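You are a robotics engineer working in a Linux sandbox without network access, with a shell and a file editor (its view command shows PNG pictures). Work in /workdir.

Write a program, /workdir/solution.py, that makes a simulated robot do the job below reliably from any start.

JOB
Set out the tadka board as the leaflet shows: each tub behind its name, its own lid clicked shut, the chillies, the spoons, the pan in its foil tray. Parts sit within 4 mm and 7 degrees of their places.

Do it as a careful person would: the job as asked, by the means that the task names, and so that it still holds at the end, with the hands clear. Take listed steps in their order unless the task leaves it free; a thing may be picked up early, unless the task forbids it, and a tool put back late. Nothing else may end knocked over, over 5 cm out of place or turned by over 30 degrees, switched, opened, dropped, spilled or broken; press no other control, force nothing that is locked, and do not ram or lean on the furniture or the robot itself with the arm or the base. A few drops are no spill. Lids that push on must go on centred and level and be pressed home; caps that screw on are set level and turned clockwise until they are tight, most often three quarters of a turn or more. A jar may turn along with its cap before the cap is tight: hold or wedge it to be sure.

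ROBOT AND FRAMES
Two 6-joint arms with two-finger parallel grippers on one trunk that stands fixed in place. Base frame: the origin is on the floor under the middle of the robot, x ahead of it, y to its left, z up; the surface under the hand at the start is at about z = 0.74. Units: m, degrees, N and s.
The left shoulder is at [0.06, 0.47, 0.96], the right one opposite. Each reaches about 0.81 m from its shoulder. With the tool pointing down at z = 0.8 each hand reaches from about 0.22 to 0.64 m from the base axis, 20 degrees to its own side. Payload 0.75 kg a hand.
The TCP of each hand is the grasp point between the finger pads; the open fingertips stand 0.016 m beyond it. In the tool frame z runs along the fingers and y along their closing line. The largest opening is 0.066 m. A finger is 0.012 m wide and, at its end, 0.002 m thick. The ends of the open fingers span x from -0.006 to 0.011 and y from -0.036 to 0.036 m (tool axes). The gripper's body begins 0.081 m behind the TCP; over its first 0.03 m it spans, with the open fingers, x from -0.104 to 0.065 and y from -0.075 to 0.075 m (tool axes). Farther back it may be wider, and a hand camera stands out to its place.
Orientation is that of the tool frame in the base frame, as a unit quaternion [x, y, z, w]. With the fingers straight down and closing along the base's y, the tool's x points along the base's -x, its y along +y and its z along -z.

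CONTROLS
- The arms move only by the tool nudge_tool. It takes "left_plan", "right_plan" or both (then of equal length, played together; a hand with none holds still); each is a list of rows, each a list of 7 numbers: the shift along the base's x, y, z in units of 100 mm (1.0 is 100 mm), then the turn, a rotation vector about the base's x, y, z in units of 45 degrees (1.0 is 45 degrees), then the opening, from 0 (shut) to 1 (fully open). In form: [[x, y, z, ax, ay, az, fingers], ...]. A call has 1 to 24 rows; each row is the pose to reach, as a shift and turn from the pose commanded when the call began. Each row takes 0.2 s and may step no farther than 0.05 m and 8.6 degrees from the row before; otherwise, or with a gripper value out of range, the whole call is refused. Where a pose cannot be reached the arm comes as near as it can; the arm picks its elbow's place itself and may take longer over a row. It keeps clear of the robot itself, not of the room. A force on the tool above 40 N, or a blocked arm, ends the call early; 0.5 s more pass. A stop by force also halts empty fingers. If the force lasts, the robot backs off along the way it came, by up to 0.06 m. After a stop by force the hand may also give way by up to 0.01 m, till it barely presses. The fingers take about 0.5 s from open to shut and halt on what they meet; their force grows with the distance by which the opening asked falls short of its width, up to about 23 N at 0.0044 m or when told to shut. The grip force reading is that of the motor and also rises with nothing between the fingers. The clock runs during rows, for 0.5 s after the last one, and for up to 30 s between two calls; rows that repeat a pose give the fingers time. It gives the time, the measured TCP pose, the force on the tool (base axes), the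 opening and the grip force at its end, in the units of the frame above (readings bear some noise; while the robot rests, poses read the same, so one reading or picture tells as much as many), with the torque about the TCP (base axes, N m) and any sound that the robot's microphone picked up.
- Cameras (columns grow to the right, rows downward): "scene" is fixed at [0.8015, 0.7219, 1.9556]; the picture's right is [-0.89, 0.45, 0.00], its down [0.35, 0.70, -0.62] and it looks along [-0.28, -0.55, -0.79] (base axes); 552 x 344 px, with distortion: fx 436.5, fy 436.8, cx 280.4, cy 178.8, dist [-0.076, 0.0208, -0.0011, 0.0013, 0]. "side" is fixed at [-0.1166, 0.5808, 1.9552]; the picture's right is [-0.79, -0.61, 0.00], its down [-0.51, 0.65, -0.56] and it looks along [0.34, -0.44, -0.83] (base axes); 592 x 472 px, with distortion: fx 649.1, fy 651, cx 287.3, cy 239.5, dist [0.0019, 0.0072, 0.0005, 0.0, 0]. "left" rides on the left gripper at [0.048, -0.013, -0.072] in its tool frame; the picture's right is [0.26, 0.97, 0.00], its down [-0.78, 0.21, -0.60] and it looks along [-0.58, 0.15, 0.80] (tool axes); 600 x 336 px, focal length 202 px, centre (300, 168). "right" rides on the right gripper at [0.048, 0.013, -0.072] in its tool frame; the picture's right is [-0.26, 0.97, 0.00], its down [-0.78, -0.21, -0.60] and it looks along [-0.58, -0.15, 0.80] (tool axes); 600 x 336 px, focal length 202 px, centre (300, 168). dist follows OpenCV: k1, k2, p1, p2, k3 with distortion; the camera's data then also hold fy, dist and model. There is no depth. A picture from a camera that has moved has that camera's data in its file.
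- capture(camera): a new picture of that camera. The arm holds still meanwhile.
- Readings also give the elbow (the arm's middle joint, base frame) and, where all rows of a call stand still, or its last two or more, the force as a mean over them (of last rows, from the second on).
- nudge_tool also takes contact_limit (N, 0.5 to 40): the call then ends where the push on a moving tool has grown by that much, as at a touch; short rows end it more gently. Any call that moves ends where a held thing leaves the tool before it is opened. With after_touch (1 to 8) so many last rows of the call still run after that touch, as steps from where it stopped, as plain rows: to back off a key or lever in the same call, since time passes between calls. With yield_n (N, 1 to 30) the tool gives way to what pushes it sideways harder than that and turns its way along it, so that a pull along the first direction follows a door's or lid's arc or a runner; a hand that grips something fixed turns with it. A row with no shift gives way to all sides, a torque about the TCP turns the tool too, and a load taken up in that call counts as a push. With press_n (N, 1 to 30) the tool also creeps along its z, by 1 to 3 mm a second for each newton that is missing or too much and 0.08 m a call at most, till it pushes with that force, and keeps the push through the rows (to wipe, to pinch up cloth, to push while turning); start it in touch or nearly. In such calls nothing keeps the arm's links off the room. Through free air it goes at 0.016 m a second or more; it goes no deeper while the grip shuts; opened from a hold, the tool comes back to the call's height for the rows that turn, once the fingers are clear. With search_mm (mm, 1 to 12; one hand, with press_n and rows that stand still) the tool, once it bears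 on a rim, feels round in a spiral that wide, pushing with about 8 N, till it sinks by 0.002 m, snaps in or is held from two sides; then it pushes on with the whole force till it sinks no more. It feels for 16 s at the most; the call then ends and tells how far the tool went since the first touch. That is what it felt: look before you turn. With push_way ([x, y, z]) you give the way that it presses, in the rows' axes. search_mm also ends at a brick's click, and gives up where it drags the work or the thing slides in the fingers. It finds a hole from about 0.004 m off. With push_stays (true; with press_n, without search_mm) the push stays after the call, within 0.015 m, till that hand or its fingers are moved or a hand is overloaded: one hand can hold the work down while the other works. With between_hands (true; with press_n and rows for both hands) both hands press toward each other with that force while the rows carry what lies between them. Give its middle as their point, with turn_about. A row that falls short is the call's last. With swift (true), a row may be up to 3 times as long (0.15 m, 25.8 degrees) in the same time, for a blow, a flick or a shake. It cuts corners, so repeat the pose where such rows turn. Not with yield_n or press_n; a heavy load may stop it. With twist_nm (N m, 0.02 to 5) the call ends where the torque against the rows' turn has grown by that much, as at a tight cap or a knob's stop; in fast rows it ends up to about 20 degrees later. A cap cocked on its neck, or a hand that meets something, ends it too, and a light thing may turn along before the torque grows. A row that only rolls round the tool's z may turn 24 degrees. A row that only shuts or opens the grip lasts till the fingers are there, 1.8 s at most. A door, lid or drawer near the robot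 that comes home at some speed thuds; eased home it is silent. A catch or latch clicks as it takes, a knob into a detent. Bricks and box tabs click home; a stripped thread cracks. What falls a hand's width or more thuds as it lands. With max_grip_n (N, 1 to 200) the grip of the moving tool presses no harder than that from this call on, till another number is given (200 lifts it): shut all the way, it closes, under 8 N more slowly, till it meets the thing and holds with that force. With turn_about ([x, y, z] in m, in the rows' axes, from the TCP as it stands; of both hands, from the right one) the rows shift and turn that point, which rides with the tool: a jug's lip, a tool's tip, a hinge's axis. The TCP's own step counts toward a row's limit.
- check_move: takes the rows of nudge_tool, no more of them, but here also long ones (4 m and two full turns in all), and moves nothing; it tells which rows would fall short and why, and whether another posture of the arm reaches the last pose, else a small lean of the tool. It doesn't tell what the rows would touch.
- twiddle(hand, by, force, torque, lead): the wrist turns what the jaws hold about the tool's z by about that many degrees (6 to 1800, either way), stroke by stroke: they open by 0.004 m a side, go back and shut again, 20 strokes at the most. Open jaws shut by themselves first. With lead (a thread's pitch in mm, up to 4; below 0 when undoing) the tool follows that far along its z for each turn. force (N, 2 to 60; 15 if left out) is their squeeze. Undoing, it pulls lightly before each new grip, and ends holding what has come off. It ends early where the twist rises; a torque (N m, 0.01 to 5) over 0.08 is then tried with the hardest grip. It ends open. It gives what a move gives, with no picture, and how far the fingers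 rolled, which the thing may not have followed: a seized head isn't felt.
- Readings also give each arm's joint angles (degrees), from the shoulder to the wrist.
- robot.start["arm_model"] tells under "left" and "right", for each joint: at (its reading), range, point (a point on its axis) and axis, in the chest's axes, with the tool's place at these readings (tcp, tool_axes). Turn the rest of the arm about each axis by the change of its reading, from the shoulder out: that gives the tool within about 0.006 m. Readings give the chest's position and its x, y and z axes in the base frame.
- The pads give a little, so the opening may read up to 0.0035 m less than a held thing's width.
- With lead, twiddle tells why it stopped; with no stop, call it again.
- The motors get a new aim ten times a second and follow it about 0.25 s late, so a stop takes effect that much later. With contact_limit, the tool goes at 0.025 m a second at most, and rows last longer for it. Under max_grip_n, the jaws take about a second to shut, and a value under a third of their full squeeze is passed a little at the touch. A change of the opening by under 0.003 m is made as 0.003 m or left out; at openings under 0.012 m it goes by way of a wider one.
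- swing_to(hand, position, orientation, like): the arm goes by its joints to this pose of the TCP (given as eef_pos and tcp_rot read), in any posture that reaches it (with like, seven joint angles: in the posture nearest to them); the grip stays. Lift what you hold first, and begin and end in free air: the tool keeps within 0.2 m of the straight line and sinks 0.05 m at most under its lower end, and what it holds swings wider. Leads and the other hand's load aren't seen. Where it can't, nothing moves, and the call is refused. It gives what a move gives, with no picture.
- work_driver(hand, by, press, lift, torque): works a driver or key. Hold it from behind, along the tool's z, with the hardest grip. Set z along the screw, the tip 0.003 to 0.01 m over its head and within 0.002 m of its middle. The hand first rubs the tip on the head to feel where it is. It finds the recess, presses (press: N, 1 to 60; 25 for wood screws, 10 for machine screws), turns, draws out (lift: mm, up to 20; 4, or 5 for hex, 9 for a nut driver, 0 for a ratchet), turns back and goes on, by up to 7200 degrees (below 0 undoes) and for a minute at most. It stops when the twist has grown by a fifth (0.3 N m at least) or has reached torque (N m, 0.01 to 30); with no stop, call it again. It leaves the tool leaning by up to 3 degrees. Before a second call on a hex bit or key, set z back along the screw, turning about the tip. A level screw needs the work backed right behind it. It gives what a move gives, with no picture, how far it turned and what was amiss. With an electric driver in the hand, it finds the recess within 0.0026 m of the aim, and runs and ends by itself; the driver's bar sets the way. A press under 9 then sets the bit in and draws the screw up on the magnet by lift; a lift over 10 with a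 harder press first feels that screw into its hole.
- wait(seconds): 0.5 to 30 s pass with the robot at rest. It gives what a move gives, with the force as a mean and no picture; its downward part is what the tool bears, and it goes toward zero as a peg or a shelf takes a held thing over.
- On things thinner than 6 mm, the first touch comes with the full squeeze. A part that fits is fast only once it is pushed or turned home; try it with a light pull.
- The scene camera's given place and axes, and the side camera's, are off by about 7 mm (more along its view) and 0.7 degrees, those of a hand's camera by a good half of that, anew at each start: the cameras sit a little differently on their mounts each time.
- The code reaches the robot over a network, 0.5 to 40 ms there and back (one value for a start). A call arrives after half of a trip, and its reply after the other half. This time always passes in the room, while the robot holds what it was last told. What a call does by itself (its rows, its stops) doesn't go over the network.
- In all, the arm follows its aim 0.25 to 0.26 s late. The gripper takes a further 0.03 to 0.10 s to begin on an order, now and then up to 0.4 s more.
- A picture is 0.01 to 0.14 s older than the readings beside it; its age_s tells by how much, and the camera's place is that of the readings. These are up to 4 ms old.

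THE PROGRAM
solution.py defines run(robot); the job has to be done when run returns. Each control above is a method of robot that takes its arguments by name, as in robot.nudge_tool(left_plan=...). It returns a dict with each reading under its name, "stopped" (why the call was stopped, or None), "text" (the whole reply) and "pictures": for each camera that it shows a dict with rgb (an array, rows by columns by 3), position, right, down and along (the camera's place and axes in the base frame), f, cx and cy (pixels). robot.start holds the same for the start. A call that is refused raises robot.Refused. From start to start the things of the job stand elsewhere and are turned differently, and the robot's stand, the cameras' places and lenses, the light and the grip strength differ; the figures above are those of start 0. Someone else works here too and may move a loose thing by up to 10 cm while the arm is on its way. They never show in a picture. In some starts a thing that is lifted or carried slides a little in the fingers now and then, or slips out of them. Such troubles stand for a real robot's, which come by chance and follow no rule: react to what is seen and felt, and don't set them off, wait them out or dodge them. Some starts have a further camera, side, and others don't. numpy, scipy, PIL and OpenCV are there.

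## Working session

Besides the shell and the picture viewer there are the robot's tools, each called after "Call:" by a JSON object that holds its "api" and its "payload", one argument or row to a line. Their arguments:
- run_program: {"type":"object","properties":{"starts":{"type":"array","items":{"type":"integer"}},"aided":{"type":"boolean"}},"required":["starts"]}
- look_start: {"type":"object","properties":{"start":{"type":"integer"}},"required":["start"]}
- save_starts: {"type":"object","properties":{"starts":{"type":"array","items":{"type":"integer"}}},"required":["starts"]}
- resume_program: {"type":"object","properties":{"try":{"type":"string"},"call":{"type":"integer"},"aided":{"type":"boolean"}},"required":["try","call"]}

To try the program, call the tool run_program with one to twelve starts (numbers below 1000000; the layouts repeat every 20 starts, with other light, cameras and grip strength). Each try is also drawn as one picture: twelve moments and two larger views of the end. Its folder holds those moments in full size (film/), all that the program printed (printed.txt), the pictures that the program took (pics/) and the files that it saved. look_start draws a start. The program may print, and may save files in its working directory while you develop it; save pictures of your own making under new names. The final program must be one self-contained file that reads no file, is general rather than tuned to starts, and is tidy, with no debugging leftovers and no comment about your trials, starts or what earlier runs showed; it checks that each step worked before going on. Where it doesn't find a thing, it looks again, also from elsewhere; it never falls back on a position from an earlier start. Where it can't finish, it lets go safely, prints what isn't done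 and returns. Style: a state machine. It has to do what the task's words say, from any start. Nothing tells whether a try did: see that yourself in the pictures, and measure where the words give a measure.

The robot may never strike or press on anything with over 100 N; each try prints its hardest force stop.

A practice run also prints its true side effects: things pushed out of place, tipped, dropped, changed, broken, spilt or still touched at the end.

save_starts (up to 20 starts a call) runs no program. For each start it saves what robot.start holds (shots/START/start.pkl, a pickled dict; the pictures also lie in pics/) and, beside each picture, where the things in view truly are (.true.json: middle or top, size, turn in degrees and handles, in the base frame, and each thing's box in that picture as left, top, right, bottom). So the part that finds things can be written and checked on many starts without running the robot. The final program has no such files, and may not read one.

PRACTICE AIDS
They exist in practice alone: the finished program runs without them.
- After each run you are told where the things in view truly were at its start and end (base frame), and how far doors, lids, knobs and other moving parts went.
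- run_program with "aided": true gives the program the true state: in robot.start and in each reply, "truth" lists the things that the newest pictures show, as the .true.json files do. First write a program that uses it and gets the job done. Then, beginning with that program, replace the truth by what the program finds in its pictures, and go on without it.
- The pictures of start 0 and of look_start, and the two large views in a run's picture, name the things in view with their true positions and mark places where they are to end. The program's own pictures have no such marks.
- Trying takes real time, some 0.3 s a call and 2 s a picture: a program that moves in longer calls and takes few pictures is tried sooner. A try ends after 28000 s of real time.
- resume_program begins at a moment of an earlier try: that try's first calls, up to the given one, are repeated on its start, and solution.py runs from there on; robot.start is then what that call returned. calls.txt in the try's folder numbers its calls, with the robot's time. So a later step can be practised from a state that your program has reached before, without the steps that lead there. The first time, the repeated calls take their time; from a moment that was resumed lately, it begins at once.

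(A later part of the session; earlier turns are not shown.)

```bash
cd /workdir; cat src/10_geometry.py src/24_gripper.py src/40_find.py; cat exp/x2.py; cat dev/trace.py
```

```text
"""Sets out the tadka board: tubs, lids, chillies, spoons, then the foil tray and the pan.

Everything is found with the hand cameras, which also keep the soft arms calibrated against the
board. The state machine in Job takes one part at a time through find, plan, approach, grasp, carry,
set down, press and check, and goes back as far as needed whenever a step has not worked.
"""
import collections
import enum
import itertools
import math
from dataclasses import dataclass, field

import cv2
import numpy as np
from scipy.ndimage import gaussian_filter
from scipy.spatial.transform import Rotation

# ----------------------------------------------------------------------------------------------
# Poses are 4 x 4 matrices in the base frame; lengths are in metres and angles in radians.
# ----------------------------------------------------------------------------------------------
MM = 0.001
DEG = math.pi / 180
UP = np.array([0.0, 0.0, 1.0])


def rot_x(a):
    c, s = math.cos(a), math.sin(a)
    return np.array([[1.0, 0, 0], [0, c, -s], [0, s, c]])


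def rot_y(a):
    c, s = math.cos(a), math.sin(a)
    return np.array([[c, 0, s], [0, 1.0, 0], [-s, 0, c]])


def rot_z(a):
    c, s = math.cos(a), math.sin(a)
    return np.array([[c, -s, 0], [s, c, 0], [0, 0, 1.0]])


def from_rotvec(v):
    return cv2.Rodrigues(np.array(v, float))[0]


def to_rotvec(rotation):
    return Rotation.from_matrix(rotation).as_rotvec()


def pose(position=(0, 0, 0), rotation=None):
    matrix = np.eye(4)
    matrix[:3, 3] = position
    if rotation is not None:
        matrix[:3, :3] = rotation
    return matrix


def inverse(matrix):
    return pose(-matrix[:3, :3].T @ matrix[:3, 3], matrix[:3, :3].T)


def apply(matrix, points):
    return np.asarray(points, float) @ matrix[:3, :3].T + matrix[:3, 3]


def shifted(matrix, shift):
    return pose(matrix[:3, 3] + shift, matrix[:3, :3])


def raised(matrices, height):
    return pose(height * UP) @ matrices


def backed(tools, distance):
    return tools @ pose(-distance * UP)


def spun(matrix, angle, centre):
    """The pose turned about the vertical through the centre."""
    return twisted(matrix, np.r_[angle * UP, 0, 0, 0], centre)


def twisted(matrix, twist, centre):
    """The pose turned by twist[:3] about centre and then shifted by twist[3:]."""
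    turn = from_rotvec(twist[:3])
    return pose(turn @ (matrix[:3, 3] - centre) + centre + twist[3:], turn @ matrix[:3, :3])


def twist_between(first, second):
    """The turn and the shift of the origin that lead from one pose to another."""
    return np.r_[to_rotvec(second[:3, :3] @ first[:3, :3].T), second[:3, 3] - first[:3, 3]]


def blend(first, second, share):
    return twisted(first, twist_between(first, second) * share, first[:3, 3])


def yaw_of(matrix):
    return math.atan2(matrix[1, 0] - matrix[0, 1], matrix[0, 0] + matrix[1, 1])


def tilt_of(matrix):
    return math.acos(min(1.0, max(-1.0, matrix[2, 2])))


def levelled(matrix, height):
    return pose([matrix[0, 3], matrix[1, 3], height], rot_z(yaw_of(matrix)))


def wrap(angle):
    return (angle + math.pi) % (2 * math.pi) - math.pi


def norm(vector):
    return float(np.linalg.norm(vector))


def unit(vectors):
    return vectors / (np.linalg.norm(vectors, axis=-1, keepdims=True) + 1e-12)


def bearings(angles):
    """Level unit vectors at these angles from the x axis."""
    return np.stack([np.cos(angles), np.sin(angles), np.zeros_like(angles)], -1)


def tool_rotation(heading, lean):
    """Fingers down, then leaning toward the heading; they close across it, the camera trails."""
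    return rot_z(heading) @ rot_y(math.pi - lean)


# ----------------------------------------------------------------------------------------------
# Kinematics: waist, shoulder, elbow, forearm roll, wrist pitch, wrist roll.
# ----------------------------------------------------------------------------------------------
SIDES = {"left": 1, "right": -1}
UPPER_ARM = np.array([0.0595, 0.0, 0.3])
UPPER_LENGTH = norm(UPPER_ARM)
UPPER_BEND = math.atan2(UPPER_ARM[0], UPPER_ARM[2])
FOREARM = 0.3
WRIST_TO_TCP = 0.1998
JOINT_RANGE = np.array([[-170, -100, 20, -160, 5, -172], [170, 69.7, 170, 160, 125, 172]]) * DEG
SLACK_WEIGHTS = np.array([[2, 2, 1, 1, 1, 1.5], [2, 4, 2, 1, 2, 1.5]])


def shoulder(hand):
    return np.array([0.06, 0.47 * SIDES[hand], 0.96])


def forward(hand, q):
    """The tool's pose and its Jacobian (turn, then shift) at the joint angles q."""
    waist = rot_z(q[0])
    upper = waist @ rot_y(q[1])
    fore = upper @ rot_y(q[2])
    rolled = fore @ rot_z(q[3])
    tool = rolled @ rot_y(q[4]) @ rot_z(q[5])
    root = shoulder(hand)
    elbow = root + upper @ UPPER_ARM
    wrist = elbow + fore[:, 2] * FOREARM
    tcp = wrist + tool[:, 2] * WRIST_TO_TCP
    axes = np.array([waist[:, 2], waist[:, 1], waist[:, 1], fore[:, 2], rolled[:, 1], tool[:, 2]])
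    levers = tcp - np.array([root, root, elbow, wrist, wrist, wrist])
    return pose(tcp, tool), np.vstack([axes.T, np.cross(axes, levers).T])


def joints_for(hand, tools):
    """The elbow-up joint angles for tool poses; out of reach the elbow angle falls below its bend."""
    x, y, z = np.moveaxis(tools[..., :3, 3] - tools[..., :3, 2] * WRIST_TO_TCP - shoulder(hand), -1, 0)
    cosine = (x * x + y * y + z * z - UPPER_LENGTH ** 2 - FOREARM ** 2) / (2 * UPPER_LENGTH * FOREARM)
    bend = np.arccos(np.clip(cosine, -1, 1))
    upper = np.arctan2(np.hypot(x, y), z) - np.arctan2(FOREARM * np.sin(bend), UPPER_LENGTH + FOREARM * np.cos(bend))
    waist = np.arctan2(y, x)
    c, s, down, out = (value[..., None] for value in (np.cos(waist), np.sin(waist),
                                                      np.cos(upper + bend), np.sin(upper + bend)))
    radial = c * tools[..., 0, :3] + s * tools[..., 1, :3]
    sideways = c * tools[..., 1, :3] - s * tools[..., 0, :3]
    under, along = down * radial - out * tools[..., 2, :3], out * radial + down * tools[..., 2, :3]
    return np.stack([waist, upper - UPPER_BEND, bend + UPPER_BEND - np.maximum(0, cosine - 1),
                     np.arctan2(sideways[..., 2], under[..., 2]), np.arccos(np.clip(along[..., 2], -1, 1)),
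                     np.arctan2(along[..., 1], -along[..., 0])], -1)


def slack(joints):
    """How far the joints are from their stops, from the stretched arm and from the straight wrist."""
    return np.minimum((joints - JOINT_RANGE[0]) * SLACK_WEIGHTS[0], (JOINT_RANGE[1] - joints) * SLACK_WEIGHTS[1]).min(-1)


# ----------------------------------------------------------------------------------------------
# The gripper, in the tool's frame. A finger's points are given for the shut finger on the +y side.
# ----------------------------------------------------------------------------------------------
FULL_OPENING = 0.066
FINGERTIP = np.array([0.0042, 0.0, 0.0155])
CAMERA = np.array([0.048, 0.0, -0.072])
FINGER_EDGES = np.array([[14.7, 14.4, -14], [8.9, 0.1, 16.3], [-0.4, -0.65, 14.3], [-18.05, 4.2, -35]]) * MM
KNUCKLE = [[17.8, 4, -30], [17.8, 22, -30]]
FINGER_PIECES = [np.array(piece) * MM for piece in (
    [[8.9, -0.8, 16.3], [8.9, 0.7, 16.3], [-0.4, -0.7, 14.3], [-0.4, 0.7, 14.3], *KNUCKLE,
     *itertools.product((-25.7, 21.2), (6.2, 24), (-55,))],
    [[19.2 + 9.3 * math.cos(a), y, -49.8 + 9.3 * math.sin(a)]
     for a in np.arange(12) * math.pi / 6 for y in (4.7, 25)] + KNUCKLE,
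    list(itertools.product((-20, 21.2), (6.2, 24.3), (-53, -77))))]


def on_fingers(points, width):
    """The points as they lie on either finger at this opening."""
    return [(points + [0, width / 2, 0]) * [1, side, 1] for side in (1, -1)]


def lattice(xs, ys, zs):
    """All points with these coordinates, given in mm."""
    return np.array(list(itertools.product(xs, ys, zs))) * MM


def gripper_points(width):
    """Points all over the gripper, and the room that each needs round it."""
    sections = []
    for depth in (0, 4, 9, 15, 22, 30, 39, 50, 62, 75):
        xs = np.linspace(-0.4 - 0.36 * depth, 8.9 + (0.19 if depth < 50 else 0.28) * depth, 3 + depth // 20)
        sections.append(lattice(xs, (0.1 * depth - 0.7, min(25, 0.8 + 0.46 * depth)), [16.3 - depth]))
        sections[-1][:, 2] -= (8.9 * MM - sections[-1][:, 0]) * 0.21 * (depth == 0)
    points = np.vstack([*on_fingers(np.vstack(sections), width),
                        lattice((-20, 0, 20), np.linspace(-75, 75, 9), (-73, -98)),
                        lattice((35, 50, 65), (-28, -9, 9, 28), (-68, -92)),
                        lattice((-110, -83, -55), np.linspace(-45, 45, 5), (-92, -140)),
                        lattice((-35, 0, 35), (-35, 0, 35), (-130, -170, -210))])
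    return points, 1 * MM + 0.05 * (FINGERTIP[2] - points[:, 2])


def pinch(point, heading, lean, depth=0.0):
    """The tool's pose with the point between its fingers, this deep behind their tips."""
    rotation = tool_rotation(heading, lean)
    return pose(point - rotation @ (FINGERTIP - depth * UP), rotation)


def finger_outline(width):
    outline = Outline(Paint(contrast=0.25))
    for side, (outer, front, back, inner) in zip((1, -1), on_fingers(FINGER_EDGES, width)):
        outline.line(outer, front, (-1, 0, 0), 25, FALLS)
        outline.line(front, back, (0, side, -1), 6, FALLS)
        outline.line(back, inner, (1, side, 0), 30, FALLS)
    return outline


def cover_fingers(view, tool, width):
    for piece in FINGER_PIECES:
        for points in on_fingers(piece, width):
            view.cover(apply(tool, points))


def fit_fingers(pictures, mount):
    """Fits the open fingers to what stays dark in all the pictures. Gives that view and the fit."""
    brightest = np.max([picture["rgb"].max(2) for picture in pictures], 0)
    backlit = np.maximum(brightest, 1.6 * np.percentile(brightest, 25) + 10)
    view, outline = View({**pictures[0], "rgb": np.dstack([backlit] * 3)}, mount), finger_outline(FULL_OPENING)
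    fits = [fit_outline([view], lambda eye: outline, pose(mount[:3, 2] * depth * MM), spread(1 * DEG, 6 * MM),
                        view.eye, search=40, tries=2) for depth in (-14, -5, 5, 14)]
    return view, max(fits, key=lambda fit: fit.merit)


# ----------------------------------------------------------------------------------------------
# Finding a thing anywhere on the table.
# ----------------------------------------------------------------------------------------------
TABLE_AREA = np.array([[0.18, -0.62], [0.82, 0.62]])
SIGHT = 0.45


def area_round(point, reach):
    return np.clip([point[:2] - reach, point[:2] + reach], *TABLE_AREA)


def clearance(points, solids):
    return np.min([solid.distance(points) for solid in solids] + [np.ones(points.shape[:-1])], 0)


def likely_places(thing, views, solids, rest, height, area, count):
    """The poses, lying in this way, at which the thing's outline best agrees with the views."""
    xs, ys = (np.arange(low, high + thing.grain, thing.grain) for low, high in area.T)
    grid = np.stack(np.meshgrid(xs, ys, [height], indexing="ij"), -1).reshape(-1, 3)
    vacant = clearance(grid + UP * apply(rest.attitude, thing.middle)[2], solids) > 0
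    yaws = np.arange(rest.yaws) * rest.period / rest.yaws
    outline = thing.shape(thing.typical_eye).placed(rest.attitude)
    outline = outline[outline.points[:, 2] >= rest.hidden].thinned(30 + round(200 * thing.reach))
    few = outline.thinned(7)
    total, weight = np.zeros((2, len(grid), len(yaws)), np.float32)
    for view in views:
        slopes = view.slopes(outline.paint, 0.5 * thing.grain / MM)
        offsets = view.eye - grid
        distances = np.linalg.norm(offsets, axis=1)
        ahead = vacant & (-offsets @ view.camera[:3, 2] > 0.4 * distances) & (distances < SIGHT + thing.reach)
        cells, turns = np.nonzero(ahead[:, None] & (total > 0.15 * (weight - 0.6)))
        for first in range(0, len(cells), 8000):
            cell, turn = cells[first:first + 8000], turns[first:first + 8000]
            facing = np.arctan2(offsets[cell, 1], offsets[cell, 0]) if rest.yaws == 1 else yaws[turn]
            agreed, seen = sweep(view, slopes, few, grid[cell], facing)
            hopeful = agreed > 0.17 * seen
            agreed[hopeful], seen[hopeful] = sweep(view, slopes, outline, grid[cell[hopeful]], facing[hopeful])
            nearness = np.minimum(1, (0.25 + thing.reach) / distances[cell]) ** 2
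            total[cell, turn] += agreed * nearness
            weight[cell, turn] += seen * nearness
    scores = (total - 0.2 * weight) / (weight.max(1, keepdims=True) + 1)
    best = peaks_of(scores.max(1).reshape(len(xs), -1), count)
    return [pose(grid[cell], rot_z(yaws[scores[cell].argmax()])) @ rest.attitude
            for cell in best if scores[cell].max() > 0]


def views_of(thing, place, views, solids, count):
    """The views that show most of the thing from nearest."""
    points = apply(place, thing.shape(thing.typical_eye).thinned(24).points)
    worth = [view.sees(points, solids).mean() / norm(view.eye - points.mean(0)) for view in views]
    return [views[k] for k in np.argsort(worth)[::-1][:count] if worth[k] > 0.3 / (SIGHT + thing.reach)]


def fit_thing(thing, guess, views, solids, search=0, leeway=None):
    """Fits a thing that rests about as guessed."""
    views = views_of(thing, guess, views, solids, 5)
    if not views:
        return Fit(guess, guess[:3, 3])
    return fit_outline(views, thing.shape, guess, thing.leeway if leeway is None else leeway,
                       apply(guess, thing.middle), search, solids, tries=2)


def find(thing, views, solids, area):
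    """The fit of the thing if the views show it in this area, else None."""
    for rest in thing.rests:
        for height in rest.heights:
            fits = []
            for guess in likely_places(thing, views, solids, rest, height, area, 6):
                socket = [Solid(pose(guess[:3, 3]), (0.03, 0.03, rest.hidden))] if rest.hidden > 0 else []
                fits.append(fit_thing(thing, guess, views, solids + socket, 12 if thing.grain > 8 * MM else 0))
            fits.sort(key=lambda fit: -fit.matched / (fit.seen + 60) * min(1, 2 * fit.painted))
            if fits and thing.accepts(fits[0]):
                return fits[0]
    return None
_K=[0]; _wi=Foil.way_in
_OFF=[(0,0,1),(2.5,0,1),(0,3.5,0),(0,-2.5,1),(-2.5,0,1),(3.5,0,0),(0,2.5,1),(-3.5,0,0),(2.5,2.5,1),(-2.5,-2.5,1)]
def _w(s,grip):
    x,y,new=_OFF[_K[0]]; away=-unit(grip*(1,1,0)); sh=(away*x+np.cross(UP,away)*y)*MM
    return [shifted(p,sh) for p in (_wi(s,grip) if new else Part.way_in(s,grip))]
Foil.way_in=_w
def _tr(s):
    for n,k,r in s.robot.log[::-1]:
        for t in r.get('truth') or []:
            if 'foil' in t['name']: return (apply(inverse(s.scene.board.place),t['centre'])[:3]/MM-[-73,-60,0]).round(1),t['tilt']
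def _check(s):
    arm,part=s.transfer.arm,s.part
    arm.set_opening(FULL_OPENING); views=[s.look(arm)]
    for h in (-70,10): views+=s.look_at(apply(part.place,.02*UP),h*DEG,0.19,(25,35,10))
    r=fit_thing(part,part.place,views,s.scene.blinds(part),20,part.leeway+spread([.1,.1,0],5*MM)); part.place=r.place
    _log('  RESULT',_OFF[_K[0]],f'p{len(_REC)}',_tr(s),f'{r.share:.2f}/{r.seen}',_fmt(twist_between(part.goal,inverse(s.scene.board.place)@part.place)),f'tilt {tilt_of(r.place)/DEG:.1f}')
    _K[0]+=1; s.tries.clear()
    return State.PLAN if _K[0]<len(_OFF) else State.END
Job.check=_check
Foil.shut=0.6*MM
_so=Arm.set_opening
def _s(s,opening,rows=1,**k):
    if opening==0 and _K[0]%2: _so(s,0.7*MM,rows,**k); s.opening=0.7*MM
    else: _so(s,opening,rows,**k)
Arm.set_opening=_s
def _h(s): arm=s.transfer.arm; return arm.opening<1*MM and 1*MM<arm.width<10*MM
Job.holds=_h

# ---- development only: tracing -------------------------------------------------------------
import pickle, time, traceback, copy
_F=open('log.txt','w'); _SNAP=[]; _REC=[]; _J=[None]; _FITS=[]
np.set_printoptions(precision=1,suppress=True,linewidth=200)
def _log(*a): print(*a,file=_F,flush=True)
import io,zlib
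class _P(pickle.Pickler):
    def persistent_id(s,o):
        if isinstance(o,Rec): return '@robot'
        if isinstance(o,type) and o.__module__==__name__: return o.__name__
        if isinstance(o,dict) and 'pictures' in o: return ('@reply',{k:v for k,v in o.items() if k!='pictures'})
def _dumps(o): b=io.BytesIO(); _P(b).dump(o); return zlib.compress(b.getvalue(),1)
def _loads(b,robot):
    u=pickle.Unpickler(io.BytesIO(zlib.decompress(b))) if 0 else type('U',(pickle.Unpickler,),{'persistent_load':lambda s,p: robot if p=='@robot' else p[1] if isinstance(p,tuple) else globals()[p]})(io.BytesIO(zlib.decompress(b)))
    return u.load()
def _fmt(tw): return f"r{(tw[:3]/DEG).round(1)} s{(tw[3:]/MM).round(1)}"
def _wrap(cls,name,after):
    f=getattr(cls,name)
    def g(s,*a,**k):
        before=after(s,None,None,*a,**k); r=f(s,*a,**k); after(s,before if before is not None else True,r,*a,**k); return r
    setattr(cls,name,g)
_fo=fit_outline
def fit_outline(*a,**k):
    r=_fo(*a,**k); _FITS.append(r); del _FITS[:-30]; return r
def _state(name):
    f=getattr(Job,name)
    def g(s):
        R=s.robot; c=time.process_time()
        if name in('choose','plan'):
            _SNAP.append((len(R.log)-1,len(_REC),name,_dumps(s.__dict__)))
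        if name!='choose': _log(f"{name.upper()} {s.part.name if s.part else ''} #{len(R.log)-1} t{max(a.reply['time'] for a in s.arms):.0f}")
        try: r=f(s)
        except Exception as e: _log('  !!',type(e).__name__,e); raise
        if name=='plan' and r is State.APPROACH:
            t=s.transfer; tl=s.part.place@t.grasp; m=twist_between(s.part.goal,t.target)
            _log(f"  {t.arm.hand} head {heading_of(t.arm.hand,tl)/DEG:.0f}->{heading_of(t.arm.hand,s.scene.board.place@t.target@t.grasp)/DEG:.0f} lean {180-tilt_of(tl)/DEG:.0f}{'' if tl[2,0]<=0 else 'neg'} off {norm(m[3:])/MM:.0f}mm {norm(m[:3])/DEG:.0f}d cpu {time.process_time()-c:.1f}")
        if name in('survey','find'): _log('  missing',[t.name for t in (*s.scene.parts,s.scene.holder,*s.scene.mats) if t.place is None],f'cpu {time.process_time()-c:.0f}')
        if name in('survey','bring_board') and s.scene.board.place is not None: b=s.scene.board.place; _log(f"  board {b[0,3]:.3f} {b[1,3]:.3f} {yaw_of(b)/DEG:.1f} cpu {time.process_time()-c:.0f}")
        if name=='grasp': _log(f"  w {s.transfer.arm.width/MM:.1f} g {s.transfer.arm.reply[s.transfer.arm.hand+'_grip_force']}")
        return r
    setattr(Job,name,g)
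for _n in State:
    if _n is not State.END: _state(_n.name.lower())
def _pic(s,b,r):
    if b is not None: j=_J[0]; _REC.append(dict(hand=s.hand,q=s.q.copy(),width=s.width,call=len(j.robot.log)-1,part=j.part.name if j.part else None,held=None if j.held is None else j.held.copy(),taken=j.taken))
_wrap(Arm,'picture',_pic)
def _look(s,b,r,arm):
    if b is not None: _REC[-1].update(camera=r.camera.copy(),tool=arm.tool,board=s.scene.board.place,places={t.name:t.place for t in (*s.scene.parts,s.scene.holder)})
_wrap(Job,'look',_look)
def _refit(s,b,r,thing,views):
    if b is None: _FITS.clear(); return thing.place
    d=twist_between(b,thing.place); m=twist_between(thing.goal,inverse(s.board.place)@thing.place)
    _log(f"  refit {thing.name} p{len(_REC)} {'ok' if r else 'FAIL'}",' '.join(f'{f.share:.2f}/{f.seen}' for f in _FITS),'change',_fmt(d),*(['miss',_fmt(m)] if s.on_board(thing.place) else []),f'legible {thing.legible}' if isinstance(thing,Tub) else '')
_wrap(Scene,'refit',_refit)
def _held(s,b,r,*a):
    if b is None: _FITS.clear()
    if b is not None: f=max((f for f in _FITS if norm(f.centre-apply(s.transfer.arm.tool,FINGERTIP))<.03),key=lambda f:f.merit); d=twist_between(s.taken@pose(inverse(s.taken)[:3,:3]@(FINGERTIP-s.taken[:3,3])),s.held@pose(inverse(s.taken)[:3,:3]@(FINGERTIP-s.taken[:3,3]))); _log(f"  held p{len(_REC)} {f.share:.2f}/{f.seen}",_fmt(d),f"w {s.transfer.arm.width/MM:.1f} board {_FITS[0].share:.2f}/{_FITS[0].seen}",f'legible {s.part.legible}' if isinstance(s.part,Tub) else '')
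_wrap(Job,'see_held',_held)
def _lower(s,b,r,nudge):
    if b is not None: _log(f"  lower {nudge/MM} -> {r/MM:.1f}",_fmt(twist_between(s.tools_in()[-1],s.transfer.arm.tool)),s.transfer.arm.reply[s.transfer.arm.hand+'_contact_force'])
_wrap(Job,'lower',_lower)
def _push(s,b,r,contact,force):
    if b is not None: _log(f"  push {force}",_fmt(twist_between(contact,s.tool)),s.reply[s.hand+'_contact_force'],s.reply.get('heard') or '')
_wrap(Arm,'push_down',_push)
def _read(s,b,r,reply):
    if b is not None and (reply.get('stopped') or reply.get('heard') not in(None,'snap')): _log('  EVENT',s.hand,reply.get('stopped'),reply.get('heard'))
_wrap(Arm,'read',_read)
def _loosen(s,b,r,shift,place=None):
    if b is not None and shift>1.1*MM: _log(f'  loosen {shift/MM:.1f}')
_wrap(Calibration,'loosen_board',_loosen)
def _lose(s,b,r):
    if b is None and s.place is not None: _log('  LOST',s.name)
_wrap(Thing,'lose',_lose)
def _note(s,b,r,thing,views,area):
    if b is not None and _J[0].part is not None: _log('  search',thing.name,None if thing.place is None else (thing.place[:3,3]/MM).round(),'' if thing.place is None else f'tilt {tilt_of(thing.place)/DEG:.0f}')
_wrap(Scene,'search',_note)
def _REFRESH(s):
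    new=Scene(s.calibration)
    for a,b in zip(s.scene.parts+[s.scene.board],new.parts+[new.board]):
        for k in ('tools','liking','body','load','points','middle','reach','clouds','rests'):
            if k in b.__dict__: setattr(a,k,getattr(b,k))
_init=Job.__init__; _run=run
def _newinit(s,robot):
    _J[0]=s
    if not globals().get('RESUME'): _init(s,robot)
    else:
        import base64; s.__dict__.update(_loads(base64.b64decode(RESUME),robot)); _REFRESH(s)
        Job.survey=lambda s: State.CHOOSE
Job.__init__=_newinit
def run(robot):
    R=Rec(robot); t0=time.time()
    try: _run(R)
    except Exception: _log(traceback.format_exc()); print(traceback.format_exc()[-600:])
    finally:
        _log(f'real {time.time()-t0:.0f}s'); R.dump(); pickle.dump(_REC,open('rec.pkl','wb')); pickle.dump(_SNAP,open('snap.pkl','wb'))
```

```bash
cd /workdir; cat src/20_vision.py src/25_board.py; cat dev/util.py | head -90; cat dev/lg.sh dev/build.py dev/resume.py
```

```text
# ----------------------------------------------------------------------------------------------
# Seeing: the known outline of a thing is fitted to the edges in the hand cameras' pictures.
# ----------------------------------------------------------------------------------------------
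@dataclass(frozen=True)
class Paint:
    """The mix of colour channels that rises into a thing, its hues, its saturations and a clear step."""
    channel: tuple = (0.0, 0.6, 0.4)
    hue: tuple = (-180, 180)
    saturation: tuple = (0.0, 1.0)
    contrast: float = 0.12


PLAIN = Paint()
PALE = Paint(saturation=(0.0, 0.2), contrast=0.04)
PAINTS = {"yellow": Paint((0.0, 0.7, -0.7), (37, 60), (0.45, 1.0)),
          "green": Paint((-0.7, 0.7, 0.0), (85, 185), (0.18, 1.0)),
          "red": Paint((0.7, -0.7, 0.0), (-20, 13), (0.4, 1.0)),
          "blue": Paint((-0.7, 0.0, 0.7), (200, 265), (0.2, 1.0)),
          "black": Paint((-0.3, -0.4, -0.3), saturation=(0.0, 0.22)),
          "white": Paint((0.0, 0.4, 0.6), saturation=(0.0, 0.14)),
          "maroon": Paint((0.2, -0.6, -0.2), (-30, 12), (0.15, 0.8))}
RISES, FALLS, EITHER = 1.0, -1.0, 0.0


class Outline:
    """Sample points of edges, each with its direction, its inner side and how the channel steps there."""

    def __init__(self, paint=PLAIN, rows=None):
        self.paint = paint
        self.rows = np.zeros((0, 10)) if rows is None else rows

    points = property(lambda self: self.rows[:, 0:3])
    along = property(lambda self: self.rows[:, 3:6])
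    inward = property(lambda self: self.rows[:, 6:9])
    step = property(lambda self: self.rows[:, 9])

    def __len__(self):
        return len(self.rows)

    def __getitem__(self, selection):
        return Outline(self.paint, self.rows[selection])

    def thinned(self, count):
        return self[np.unique(np.linspace(0, len(self) - 1, min(count, len(self))).astype(int))]

    def add(self, points, along, inward, step=EITHER):
        columns = [np.broadcast_to(column, np.shape(points)) for column in (points, along, inward)]
        self.rows = np.vstack([self.rows, np.column_stack([*columns, np.full(len(points), step)])])
        return self

    def line(self, start, end, inward, count, step=EITHER):
        start, end = np.array(start, float), np.array(end, float)
        shares = 0.04 + 0.92 * (np.arange(count)[:, None] + 0.5) / count
        return self.add(start + shares * (end - start), unit(end - start), inward, step)

    def rectangle(self, x0, x1, y0, y1, z, spacing, step=EITHER):
        across, deep = max(2, round((x1 - x0) / spacing)), max(2, round((y1 - y0) / spacing))
        self.line((x0, y0, z), (x1, y0, z), (0, 1, 0), across, step)
        self.line((x0, y1, z), (x1, y1, z), (0, -1, 0), across, step)
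        self.line((x0, y0, z), (x0, y1, z), (1, 0, 0), deep, step)
        return self.line((x1, y0, z), (x1, y1, z), (-1, 0, 0), deep, step)

    def arc(self, centre, radius, count, step=EITHER, middle=0.0, span=2 * math.pi):
        outward = bearings(middle + span * ((np.arange(count) + 0.5) / count - 0.5))
        return self.add(np.array(centre) + radius * outward, np.cross(UP, outward), -outward, step)

    def silhouette(self, clouds, eye, spacing, step=EITHER):
        """Adds the contour, as seen from the eye, of a body made of these convex clouds of points."""
        sight = unit(np.vstack(clouds).mean(0) - eye)
        sideways = unit(np.cross(sight, (0.48, 0.6, 0.64)))
        axes = np.array([sideways, np.cross(sight, sideways), sight]).T

        def flatten(points):
            local = (points - eye) @ axes
            return local[:, :2] / np.maximum(local[:, 2:], 0.01)

        rings = [cloud[cv2.convexHull(flatten(cloud).astype(np.float32), returnPoints=False)[:, 0]]
                 for cloud in clouds]
        for ring in rings:
            sides = np.roll(ring, -1, 0) - ring
            lengths = np.linalg.norm(np.cross(sides, unit(ring - eye)), axis=1) + 1e-9
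            ends = np.cumsum(lengths)
            marks = np.arange(0.5 * spacing, ends[-1], spacing)
            side = np.searchsorted(ends, marks)
            points = ring[side] + sides[side] * (1 - (ends[side] - marks) / lengths[side])[:, None]
            keep = np.ones(len(points), bool)
            for other in (flatten(other) for other in rings if other is not ring):
                edges, offsets = np.roll(other, -1, 0) - other, flatten(points)[:, None] - other
                keep &= (edges[:, 0] * offsets[..., 1] - edges[:, 1] * offsets[..., 0]).min(1) < 0
            self.add(points[keep], unit(sides[side][keep]), unit(ring.mean(0) - points[keep]), step)
        return self

    def placed(self, matrix):
        turn = matrix[:3, :3].T
        return Outline(self.paint, np.column_stack([apply(matrix, self.points), self.along @ turn,
                                                    self.inward @ turn, self.step]))


class Solid:
    """A box or an upright cylinder that stands on the origin of its pose."""

    def __init__(self, place, size, round_=False):
        self.place, self.size, self.round = place, size, round_
        self.half = np.array(size, float) / 2
        self.local = shifted(inverse(place), [0, 0, -self.half[2]])

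    def placed(self, matrix):
        return Solid(matrix @ self.place, self.size, self.round)

    def distance(self, points):
        """How far each point lies outside (below 0: inside)."""
        p = np.abs(apply(self.local, points))
        if self.round:
            gaps = np.stack([np.hypot(p[..., 0], p[..., 1]) - self.half[0], p[..., 2] - self.half[2]], -1)
        else:
            gaps = p - self.half
        return np.linalg.norm(np.maximum(gaps, 0), axis=-1) + np.minimum(gaps.max(-1), 0)

    def hides(self, eye, points, margin):
        """Which points lie behind the solid, grown by margin, as seen from the eye."""
        origin, half = apply(self.local, eye), self.half + margin
        rays = apply(self.local, points) - origin + 1e-9
        low, high = (-half - origin) / rays, (half - origin) / rays
        enter, leave = np.minimum(low, high), np.maximum(low, high)
        if self.round:
            square = (rays[:, :2] ** 2).sum(1)
            closest = -(rays[:, :2] @ origin[:2]) / square
            chord = closest ** 2 - (origin[:2] @ origin[:2] - half[0] ** 2) / square
            chord = np.sign(chord) * np.sqrt(np.abs(chord))
            enter[:, :2], leave[:, :2] = (closest - chord)[:, None], (closest + chord)[:, None]
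        enter, leave = enter.max(1), leave.min(1)
        return (enter < leave) & (enter < 1) & (leave > 0)


class View:
    """A picture with the camera's pose. Its colour cast is taken from the dark grey fingers."""

    def __init__(self, picture, camera, hand=None, q=None):
        self.camera, self.hand, self.q = camera, hand, q
        self.rgb = picture["rgb"].astype(np.float32)
        self.smooth = cv2.GaussianBlur(self.rgb, (0, 0), 0.7)
        colours = self.smooth[::3, ::3].reshape(-1, 3) + 4
        dark = colours[np.argsort(colours.max(1))[:len(colours) // 5]]
        grey = np.median(dark / dark.mean(1, keepdims=True), 0)
        self.hsv = cv2.cvtColor((self.smooth + 4) / grey, cv2.COLOR_RGB2HSV)
        self.focal = float(picture["f"])
        self.centre = np.array([picture["cx"], picture["cy"]], float) - 0.5
        self.free = np.zeros(self.rgb.shape[:2], np.uint8)
        self.free[2:-2, 2:-2] = 1

    @property
    def eye(self):
        return self.camera[:3, 3]

    def project(self, points):
        local = (np.asarray(points) - self.eye) @ self.camera[:3, :3]
        depth = np.maximum(local[..., 2:], 0.002)
        return np.clip(local[..., :2] / depth * self.focal + self.centre, -8000, 8000)

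    @staticmethod
    def sample(image, pixels, how=cv2.INTER_LINEAR, border=cv2.BORDER_REPLICATE):
        flat = pixels.reshape(-1, 2).astype(np.float32)
        grid = np.vstack([flat, np.zeros((256 - len(flat) % 256, 2), np.float32)]).reshape(-1, 256, 2)
        values = cv2.remap(image, grid, None, how, borderMode=border).reshape(-1, *image.shape[2:])
        return values[:len(flat)].reshape(pixels.shape[:-1] + image.shape[2:])

    def shows(self, pixels):
        return self.sample(self.free, pixels, cv2.INTER_NEAREST, cv2.BORDER_CONSTANT) > 0

    def cover(self, points, margin=3):
        """Leaves out the part of the picture that the hull of these points takes up."""
        hull = cv2.convexHull(np.rint(self.project(points)).astype(np.int32))
        cv2.fillConvexPoly(self.free, hull, 0)
        cv2.polylines(self.free, [hull], True, 0, 2 * margin + 1)

    def painted(self, paint, pixels=None):
        """Which pixels have the paint's colour."""
        hsv = self.hsv if pixels is None else self.sample(self.hsv, pixels, cv2.INTER_NEAREST)
        hue, saturation = (hsv[..., 0] - paint.hue[0]) % 360, hsv[..., 1]
        return ((hue <= paint.hue[1] - paint.hue[0]) & (saturation >= paint.saturation[0])
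                & (saturation <= paint.saturation[1]))

    def slopes(self, paint, blur):
        """The steps of the paint's channel to the right and downward, softened for a coarse search."""
        level = cv2.GaussianBlur(np.log(self.rgb + 14) @ np.float32(paint.channel), (0, 0), blur)
        size = 2 * round(1.5 * blur) + 1
        near = cv2.dilate(self.painted(paint).astype(np.uint8), np.ones((size, size), np.uint8)) & self.free
        down, right = np.gradient(level)
        return np.dstack([right, down]) * (near * np.float32(2.5 * blur / paint.contrast))[..., None]

    def normals(self, outline):
        """Where the edge points appear, and the direction across each edge toward its inside."""
        pixels = self.project(outline.points)
        along = unit(self.project(outline.points + 1e-4 * outline.along) - pixels)
        across = np.c_[along[:, 1], -along[:, 0]]
        inward = self.project(outline.points + 1e-4 * outline.inward) - pixels
        return pixels, across * np.where((across * inward).sum(1) < 0, -1, 1)[:, None]

    def sees(self, points, solids=(), margin=1.5 * MM):
        keep = self.shows(self.project(points)) & ((points - self.eye) @ self.camera[:3, 2] > 0.02)
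        for solid in solids:
            keep &= ~solid.hides(self.eye, points, margin)
        return keep


def agreement(slopes, across, step):
    """From 0 to 1, how well coarse slopes answer edges with these normals and steps."""
    rise = slopes[..., 0] * across[..., 0] + slopes[..., 1] * across[..., 1]
    skew = slopes[..., 0] * across[..., 1] - slopes[..., 1] * across[..., 0]
    rise = np.maximum(np.where(step == EITHER, np.abs(rise), rise * np.float32(step)) - np.abs(skew), 0)
    return rise / (rise + 1)


def peaks_of(scores, count):
    """The flat indices of the highest local maxima of a grid of scores."""
    peaks = np.flatnonzero(scores >= cv2.dilate(scores, np.ones((5, 5), np.uint8)))
    return peaks[np.argsort(-scores.ravel()[peaks])[:count]]


def best_shifts(view, outline, reach, count):
    """The shifts of the outline's image, up to reach pixels, that lay it best on edges."""
    outline = outline.thinned(160)
    pixels, across = view.normals(outline)
    stride = 1 if reach <= 10 else 2
    steps = np.arange(-(reach // stride), reach // stride + 1) * stride
    shifts = np.stack(np.meshgrid(steps, steps), -1)
    slopes = view.sample(view.slopes(outline.paint, 1.3), shifts[:, :, None] + pixels,
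                         cv2.INTER_NEAREST, cv2.BORDER_CONSTANT)
    scores = agreement(slopes, across, outline.step).sum(-1) * (1 - 0.1 * (shifts ** 2).sum(-1) / reach ** 2)
    return shifts.reshape(-1, 2)[peaks_of(scores, count)]


def find_edges(view, outline, reach):
    """For each edge point, how far across its edge the picture's edge lies (nan if there is none)."""
    pixels, across = view.normals(outline)
    steps = np.arange(-math.ceil(reach) - 2, math.ceil(reach) + 2.1, 0.5)
    places = pixels[:, None] + steps[:, None] * across[:, None]
    colours = view.sample(view.smooth, places)
    rises, levels = colours[:, 2:] - colours[:, :-2], 0.5 * (colours[:, 2:] + colours[:, :-2]) + 14
    response = (rises / levels) @ outline.paint.channel * view.shows(places[:, 1:-1])
    signs = np.where(outline.step[:, None] == EITHER, np.sign(response), outline.step[:, None])
    response, steps = response * signs, steps[1:-1]
    here = response[:, 2:-2]
    score = np.tanh(0.6 * here / outline.paint.contrast) * np.exp(-0.5 * (steps[2:-2] / (0.7 * reach)) ** 2)
    score *= (here >= response[:, 3:-1]) & (here > response[:, 1:-3]) & (here > 0.3 * outline.paint.contrast)

    # The edge's exact place is taken from the plain slope: the relative one leans to the darker side.
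    rows, best = np.arange(len(outline)), score.argmax(1) + 2
    weights = signs[rows, best, None] * outline.paint.channel / levels[rows, best]
    window = np.einsum("nkc,nc->nk", rises[rows[:, None], best[:, None] + np.arange(-2, 3)], weights)
    top = window[:, 1:4].argmax(1) + 1
    before, here, after = (window[rows, top + k] for k in (-1, 0, 1))
    offset = np.clip(0.25 * (before - after) / np.minimum(before - 2 * here + after, -1e-6), -0.4, 0.4)
    return np.where(score.max(1) > 0, steps[best + top - 2] + offset, np.nan), across


def edge_jacobian(view, points, across, centre):
    """How a twist about the centre moves the points' images along the given directions."""
    local = (points - view.eye) @ view.camera[:3, :3]
    slant = -(across * local[:, :2]).sum(1) / local[:, 2]
    gradient = (np.c_[across, slant] * view.focal / local[:, 2:]) @ view.camera[:3, :3].T
    return np.c_[np.cross(points - centre, gradient), gradient]


@dataclass
class Fit:
    """A fitted pose, how many edge points were in sight and matched, and the spread of its twist."""
    place: np.ndarray
    centre: np.ndarray
    seen: int = 0
    matched: int = 0
    painted: float = 0.0
    covariance: np.ndarray = field(default_factory=lambda: np.eye(6))

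    @property
    def share(self):
        return self.matched / max(1, self.seen)

    @property
    def merit(self):
        return self.matched * self.share


def spread(turn, shift):
    """A covariance of a twist from its standard deviations."""
    return np.diag(np.r_[np.broadcast_to(turn, 3), np.broadcast_to(shift, 3)] ** 2 + 1e-14)


def fit_outline(views, shape, guess, prior, centre=None, search=0, solids=(), tries=1):
    """Fits a thing's pose; shape(eye) is its outline in its own frame. Searches in the first view."""
    centre = guess[:3, 3] if centre is None else centre
    information = np.linalg.inv(prior)

    def in_sight(view, place):
        outline = shape(apply(inverse(place), view.eye)).placed(place)
        return outline[view.sees(outline.points, solids)]

    def refine(twist, reaches):
        for reach in reaches:
            offsets, jacobians, colours = [], [], []
            for view in views:
                outline = in_sight(view, twisted(guess, twist, centre))
                offset, across = find_edges(view, outline, reach)
                offsets.append(offset)
                jacobians.append(edge_jacobian(view, outline.points, across, centre + twist[3:]))
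                colours.append(view.painted(outline.paint, view.project(outline.points) + 2.5 * across))
            offsets = np.concatenate(offsets)
            seen, found = len(offsets), np.isfinite(offsets)
            if seen < 8:
                return Fit(guess, centre)
            offsets, jacobian = offsets[found], np.vstack(jacobians)[found]
            step, scale = np.zeros(6), max(0.4, reach / 4)
            for _ in range(4):
                weighted = jacobian.T / (1 + ((offsets - jacobian @ step) / scale) ** 2) / (4 * scale ** 2)
                normal = weighted @ jacobian + information
                step = np.linalg.solve(normal, weighted @ offsets - information @ twist)
            twist = twist + step
        leeway = np.maximum(0.9, 0.7 * MM * np.linalg.norm(jacobian[:, 3:], axis=1))
        matched = int((np.abs(offsets - jacobian @ step) < leeway).sum())
        return Fit(twisted(guess, twist, centre), centre + twist[3:], seen, matched,
                   np.concatenate(colours).mean(), np.linalg.inv(normal))

    outline = in_sight(views[0], guess)
    if search == 0 or len(outline) < 8:
        return refine(np.zeros(6), (4, 3, 2.5, 2))
    points = np.repeat(outline.thinned(20).points, 2, 0)
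    directions = np.tile(np.eye(2), (len(points) // 2, 1))
    jacobian = edge_jacobian(views[0], points, directions, centre)
    gain = np.linalg.solve(jacobian.T @ jacobian / 25 + information, jacobian.T @ directions / 25)
    reaches = (7, 5, 4, 3, 2, 2) if search > 12 else (4, 3, 2.5, 2, 2)
    fits = [refine(gain @ shift, reaches) for shift in best_shifts(views[0], outline, search, tries)]
    return max(fits, key=lambda fit: fit.merit)


def sweep(view, slopes, outline, origins, yaws):
    """The summed agreement of the outline set at each origin and yaw, and how much of it is in sight."""
    axes = view.camera[:3, :3]
    cos, sin = (np.float32(f(yaws))[:, None] for f in (np.cos, np.sin))

    def turned(vectors):
        parts = (vectors * (1, 1, 0), np.cross(UP, vectors), vectors * UP)
        level, quarter, upright = (np.float32(part @ axes).T[:, None] for part in parts)
        return level * cos + quarter * sin + upright

    x, y, z = turned(outline.points) + np.float32((origins - view.eye) @ axes).T[:, :, None]
    z = np.maximum(z, 0.002)
    x, y = x / z, y / z
    (ax, ay, az), (ix, iy, iz) = turned(outline.along), turned(outline.inward)
    across = np.stack([ay - y * az, x * az - ax], -1)
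    side = np.sign(across[..., 0] * (ix - x * iz) + across[..., 1] * (iy - y * iz))
    across *= (side / (np.hypot(across[..., 0], across[..., 1]) + 1e-6))[..., None]
    pixels = np.clip(np.stack([x, y], -1) * view.focal + np.float32(view.centre), -8000, 8000)
    found = view.sample(slopes, pixels, cv2.INTER_NEAREST, cv2.BORDER_CONSTANT)
    return agreement(found, across, outline.step).mean(1), view.shows(pixels).mean(1)


# ----------------------------------------------------------------------------------------------
# The board. Its frame lies in the middle of its top face, x to its right and y to its back.
# ----------------------------------------------------------------------------------------------
TABLE = 0.74
MAT_TOP = 0.749
BOARD_TOP = 0.766
WELLS = {"yellow": (0.038, 0.092), "green": (0.110, 0.092), "red": (0.038, 0.012),
         "black": (0.110, 0.012), "white": (0.038, -0.068), "blue": (0.110, -0.068)}
SPICES = {"yellow": "ghee", "green": "hing", "red": "cumin",
          "black": "mustard", "white": "garlic", "blue": "turmeric"}
WELL_RADIUS = 0.0224
HOLE_DEPTH = 0.0138
RECESS, RECESS_RADIUS = (-0.073, -0.060), 0.063
GROOVES, GROOVE_Y = (-0.113, -0.073, -0.033), 0.052
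TRAY_TOP, TRAY_FLOOR = 0.0062, 0.002
SLOTS, SLOT_Y = (-0.1191, -0.0711, -0.0311), 0.114
RAIL_TOP, SLOT_FLOOR = 0.036, 0.002
RAIL = Solid(pose([-0.0731, 0.1139, 0]), (0.1244, 0.0219, RAIL_TOP))


def make_board_outline():
    outline = Outline().rectangle(-0.145, 0.145, -0.13, 0.13, 0, 7 * MM)
    for x, y in WELLS.values():
        outline.arc((x, y, 0), WELL_RADIUS, 30, FALLS)
        outline.rectangle(x - 0.0282, x + 0.0282, y - 0.04, y - 0.0267, 0, 4.5 * MM, RISES)
    outline.arc((*RECESS, 0), RECESS_RADIUS, 60, FALLS)
    outline.rectangle(-0.1354, -0.0108, 0.011, 0.093, TRAY_TOP, 6 * MM, RISES)
    for x in GROOVES:
        outline.rectangle(x - 0.013, x + 0.0128, GROOVE_Y - 0.0352, GROOVE_Y + 0.0352, TRAY_TOP, 6 * MM, FALLS)
    outline.rectangle(-0.1353, -0.0109, 0.103, 0.1248, RAIL_TOP, 4 * MM)
    for x in SLOTS:
        outline.rectangle(x - 0.0073, x + 0.0073, SLOT_Y - 0.0019, SLOT_Y + 0.0019, RAIL_TOP, 2.4 * MM, FALLS)
    return outline


BOARD_OUTLINE = make_board_outline()


def board_shape(eye):
    return BOARD_OUTLINE[~RAIL.hides(eye, BOARD_OUTLINE.points, -0.3 * MM)]
import sys,os,glob,json,pickle,subprocess,time
subprocess.run([sys.executable,'/workdir/dev/build.py'])
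sys.path.insert(0,'/workdir/dev')
from lib import *
np.set_printoptions(precision=2,suppress=True,linewidth=170)
def shot(s): return pickle.load(open(f'/workdir/shots/{s}/start.pkl','rb'))
def shot_truth(s): return json.load(open(f'/workdir/shots/{s}/pics/000_scene.true.json'))['things']
def cam_pose(c): return pose(c['position'],Rotation.from_matrix(np.array([c['right'],c['down'],c['along']]).T).as_matrix())
def read_pose(h,r): return pose(r[h+'_eef_pos'],Rotation.from_quat(r[h+'_tcp_rot']).as_matrix())
def board_truth(t):
    b=[x for x in t if 'board' in x['name']][0]; return pose([*b['centre'][:2],0.766],rot_z(b['yaw']*DEG))
def captures(run):
    """yields (file, camera name, picture, last readings, truth) for each capture of a run"""
    L=pickle.load(open(f'/workdir/runs/{run}/log.pkl','rb')); fs=[f for f in sorted(glob.glob(f'/workdir/runs/{run}/pics/*.png'),key=lambda f:int(os.path.basename(f).split('_')[0])) if not os.path.basename(f).startswith('000_')]
    last=L[0][2]; k=0
    for n,a,r in L[1:]:
        if 'left_eef_pos' in r: last=r
        if n=='capture':
            c=a['camera']; p=dict(r['pictures'][c]); f=fs[k]; k+=1; assert c in f,(f,c)
            p['rgb']=cv2.imread(f)[...,::-1].copy(); yield os.path.basename(f)[:-4],c,p,last,r.get('truth')
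def save(n,im): cv2.imwrite(f'/workdir/view/{n}.png',np.ascontiguousarray(np.clip(im,0,255).astype(np.uint8)[...,::-1]))
def canvas(view,k=1.5,gamma=1.0):
    im=(255*(view.rgb/255)**gamma).astype(np.uint8); return cv2.resize(im,None,fx=k,fy=k,interpolation=cv2.INTER_CUBIC)
def dots(im,uv,k=1.5,col=(0,255,0),r=1):
    for u in np.atleast_2d(uv): cv2.circle(im,tuple(np.rint((u+.5)*k-.5).astype(int).tolist()),r,col,-1)
def text(im,t,y=14): cv2.putText(im,t,(3,y),0,.45,(0,0,0),3); cv2.putText(im,t,(3,y),0,.45,(255,255,0),1)
def sheet(n,ims,cols):
    H=max(i.shape[0] for i in ims);W=max(i.shape[1] for i in ims)
    ims=[cv2.copyMakeBorder(i,0,H-i.shape[0],0,W-i.shape[1],0) for i in ims]
    while len(ims)%cols: ims.append(np.zeros_like(ims[0]))
    save(n,np.vstack([np.hstack(ims[i:i+cols]) for i in range(0,len(ims),cols)]))
def readq(h,r):
    a=np.radians(r[h+'_joint angles'])[[0,1,3,4,5,6]]
    return a*[-1,1,1,-1,1,-1] if h=='left' else a
def plot(series,w=300,h=200,title='',ylim=None,marks=True):
    im=np.full((h,w,3),255,np.uint8); cols=[(0,0,255),(255,0,0),(0,160,0),(200,120,0),(150,0,200),(0,0,0)]
    series=[np.c_[np.arange(len(s)),s] if np.ndim(s)==1 else np.array(s) for s in series]; a=np.vstack(series); lo,hi=a.min(0),a.max(0)+1e-9
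    if ylim: lo[1],hi[1]=ylim
    for s,c in zip(series,cols):
        p=np.rint(((s-lo)/(hi-lo)*[1,-1]+[0,1])*[w-10,h-24]+[5,18]).astype(np.int32)
        if marks!='only': cv2.polylines(im,[p],False,c)
        if marks:
            for u in p: cv2.circle(im,tuple(u.tolist()),1,c,-1)
    cv2.putText(im,f'{title} [{lo[1]:.2f},{hi[1]:.2f}]',(3,12),0,.4,(0,0,0)); cv2.rectangle(im,(0,0),(w-1,h-1),(180,180,180)); return im
def load_cal(run):
    rec,state,cov,mounts=pickle.load(open(f'/workdir/runs/{run}/rec.pkl','rb'))
    cal=Calibration.__new__(Calibration); cal.state,cal.covariance,cal.mounts=state,cov,mounts; return rec,cal
def refine_shape(items,x0,sd,reaches=(8,6,4,3,2,1.5),thr=.04,quiet=False):
    """items(x) -> list of (view, outline in world, keep-mask or None). Gauss-Newton on edge offsets."""
    x=np.array(x0,float); sd=np.array(sd,float)
    for reach in reaches:
        base=items(x); J=[];r=[];A=[]
        for v,o,k in base:
            off,ac=find_edges(v,o,reach); ok=np.isfinite(off)&v.shows(v.project(o.points))&(True if k is None else k); A.append((ok,ac,v.project(o.points))); r.append(off[ok])
        r=np.concatenate(r)
        for i in range(len(x)):
            d=np.zeros(len(x)); d[i]=sd[i]*1e-3+1e-12
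            J.append(np.concatenate([(((v.project(o.points)-p)*ac).sum(1))[ok] for (v,o,_),(ok,ac,p) in zip(items(x+d),A)])/1e-3)
        J=np.array(J).T; u=(x-x0)/sd; s=np.zeros(len(x)); sc=max(.4,reach/4)
        for _ in range(6):
            e=r-J@s; W=J.T/(1+(e/sc)**2)/(4*sc*sc); H=W@J+np.eye(len(x)); s=np.linalg.solve(H,W@r-u)
        x=x+s*sd
    if not quiet: print('n',len(r),'median |e|',np.median(abs(e)).round(3),'in .8',(abs(e)<.8).mean().round(2))
    return x,np.sqrt(np.diag(np.linalg.inv(H)))*sd
def views(run,tag=None):
    rec,cal=load_cal(run); out=[]
    for r,c in zip(rec,captures(run)):
        if tag is None or r[0]==tag:
            v=View(c[2],cal.camera(r[1],r[2]),r[1],r[2]); v.tool=cal.tool(r[1],r[2]); v.name=c[0]; v.truth=c[4]; cover_fingers(v,v.tool,r[3]); out.append(v)
    return out
def upright(im): return np.ascontiguousarray(im[::-1,::-1])
def closeup(v,p,size,px=400,gamma=.8,up=UP):
    """a virtual camera aimed at p; returns the picture and a function that projects into it"""
    p=np.array(p,float); z=unit(p-v.eye); x=unit(np.cross(z,up)); y=np.cross(z,x); f=px*norm(p-v.eye)/size; R=np.array([x,y,z]).T
    g=(np.stack(np.meshgrid(np.arange(px),np.arange(px)),-1)-px/2)/f; P=v.eye+np.concatenate([g,np.ones((px,px,1))],-1)@R.T
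    im=(255*(v.sample(v.rgb,v.project(P),cv2.INTER_CUBIC,cv2.BORDER_CONSTANT).clip(0,255)/255)**gamma).astype(np.uint8)
    def proj(Q): l=(np.asarray(Q)-v.eye)@R; return l[...,:2]/l[...,2:]*f+px/2
    return im,proj
def planeview(v,T,x0,x1,y0,y1,k=4,gamma=.8,grid=10):
    """the picture laid on the xy plane of T (mm), y up"""
    X,Y=np.meshgrid(np.arange(x0*k,x1*k)/k,np.arange(y1*k,y0*k,-1)/k); P=apply(T,np.stack([X,Y,0*X],-1)*MM)
    im=(255*(np.clip(v.sample(v.rgb,v.project(P),cv2.INTER_CUBIC,cv2.BORDER_CONSTANT),0,255)/255)**gamma).astype(np.uint8)
    if grid:
        o=im.copy()
        for t in range(-400,400,grid):
            c=(255,0,0) if t%50==0 else (0,200,0); cv2.line(o,(int((t-x0)*k),0),(int((t-x0)*k),9999),c); cv2.line(o,(0,int((y1-t)*k)),(9999,int((y1-t)*k)),c)
        im=cv2.addWeighted(im,.75,o,.25,0)
        for t in range(-400,400,50): cv2.putText(im,str(t),(int((t-x0)*k),12),0,.4,(0,0,255)); cv2.putText(im,str(t),(2,int((y1-t)*k)),0,.4,(0,0,255))
    return im
COL=dict(ghee='yellow',hing='green',cumin='red',mustard='black',garlic='white',turmeric='blue')
#!/bin/bash
grep -v "^PLAN\|^APPROACH\|^CARRY\|^SET_DOWN\|^CHECK" /workdir/runs/$1*/log.txt | cut -c1-160
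"""build.py [experiment.py]: joins src/*.py into dev/lib.py; solution.py = lib (+ harness + experiment)"""
import sys,glob
lib=''.join(open(f).read() for f in sorted(glob.glob('/workdir/src/*.py')))
open('/workdir/dev/lib.py','w').write(lib)
if len(sys.argv)>1:
    extra='' if sys.argv[1]=='final' else '\n'+open('/workdir/dev/harness.py').read()+'\n'+'\n'.join(open(f).read() for f in sys.argv[1:])
    open('/workdir/solution.py','w').write(lib+extra)
"""resume.py RUN 'part' [nth]: writes exp/res.py with the job's state before that part is planned"""
import sys,base64
from util import *
run=os.path.basename(glob.glob(f'/workdir/runs/{sys.argv[1]}*')[0]); S=pickle.load(open(f'/workdir/runs/{run}/snap.pkl','rb'))
ks=[k for k,s in enumerate(S) if s[2]=='plan' and snap(run,k).part.name==sys.argv[2]] if not sys.argv[2].isdigit() else [k for k,s in enumerate(S) if s[0]==int(sys.argv[2])]
k=ks[int(sys.argv[3]) if len(sys.argv)>3 else 0]
open('/workdir/exp/res.py','w').write(f'RESUME={base64.b64encode(S[k][3])!r}\n'); print(run,'call',S[k][0],len(S[k][3]))
```

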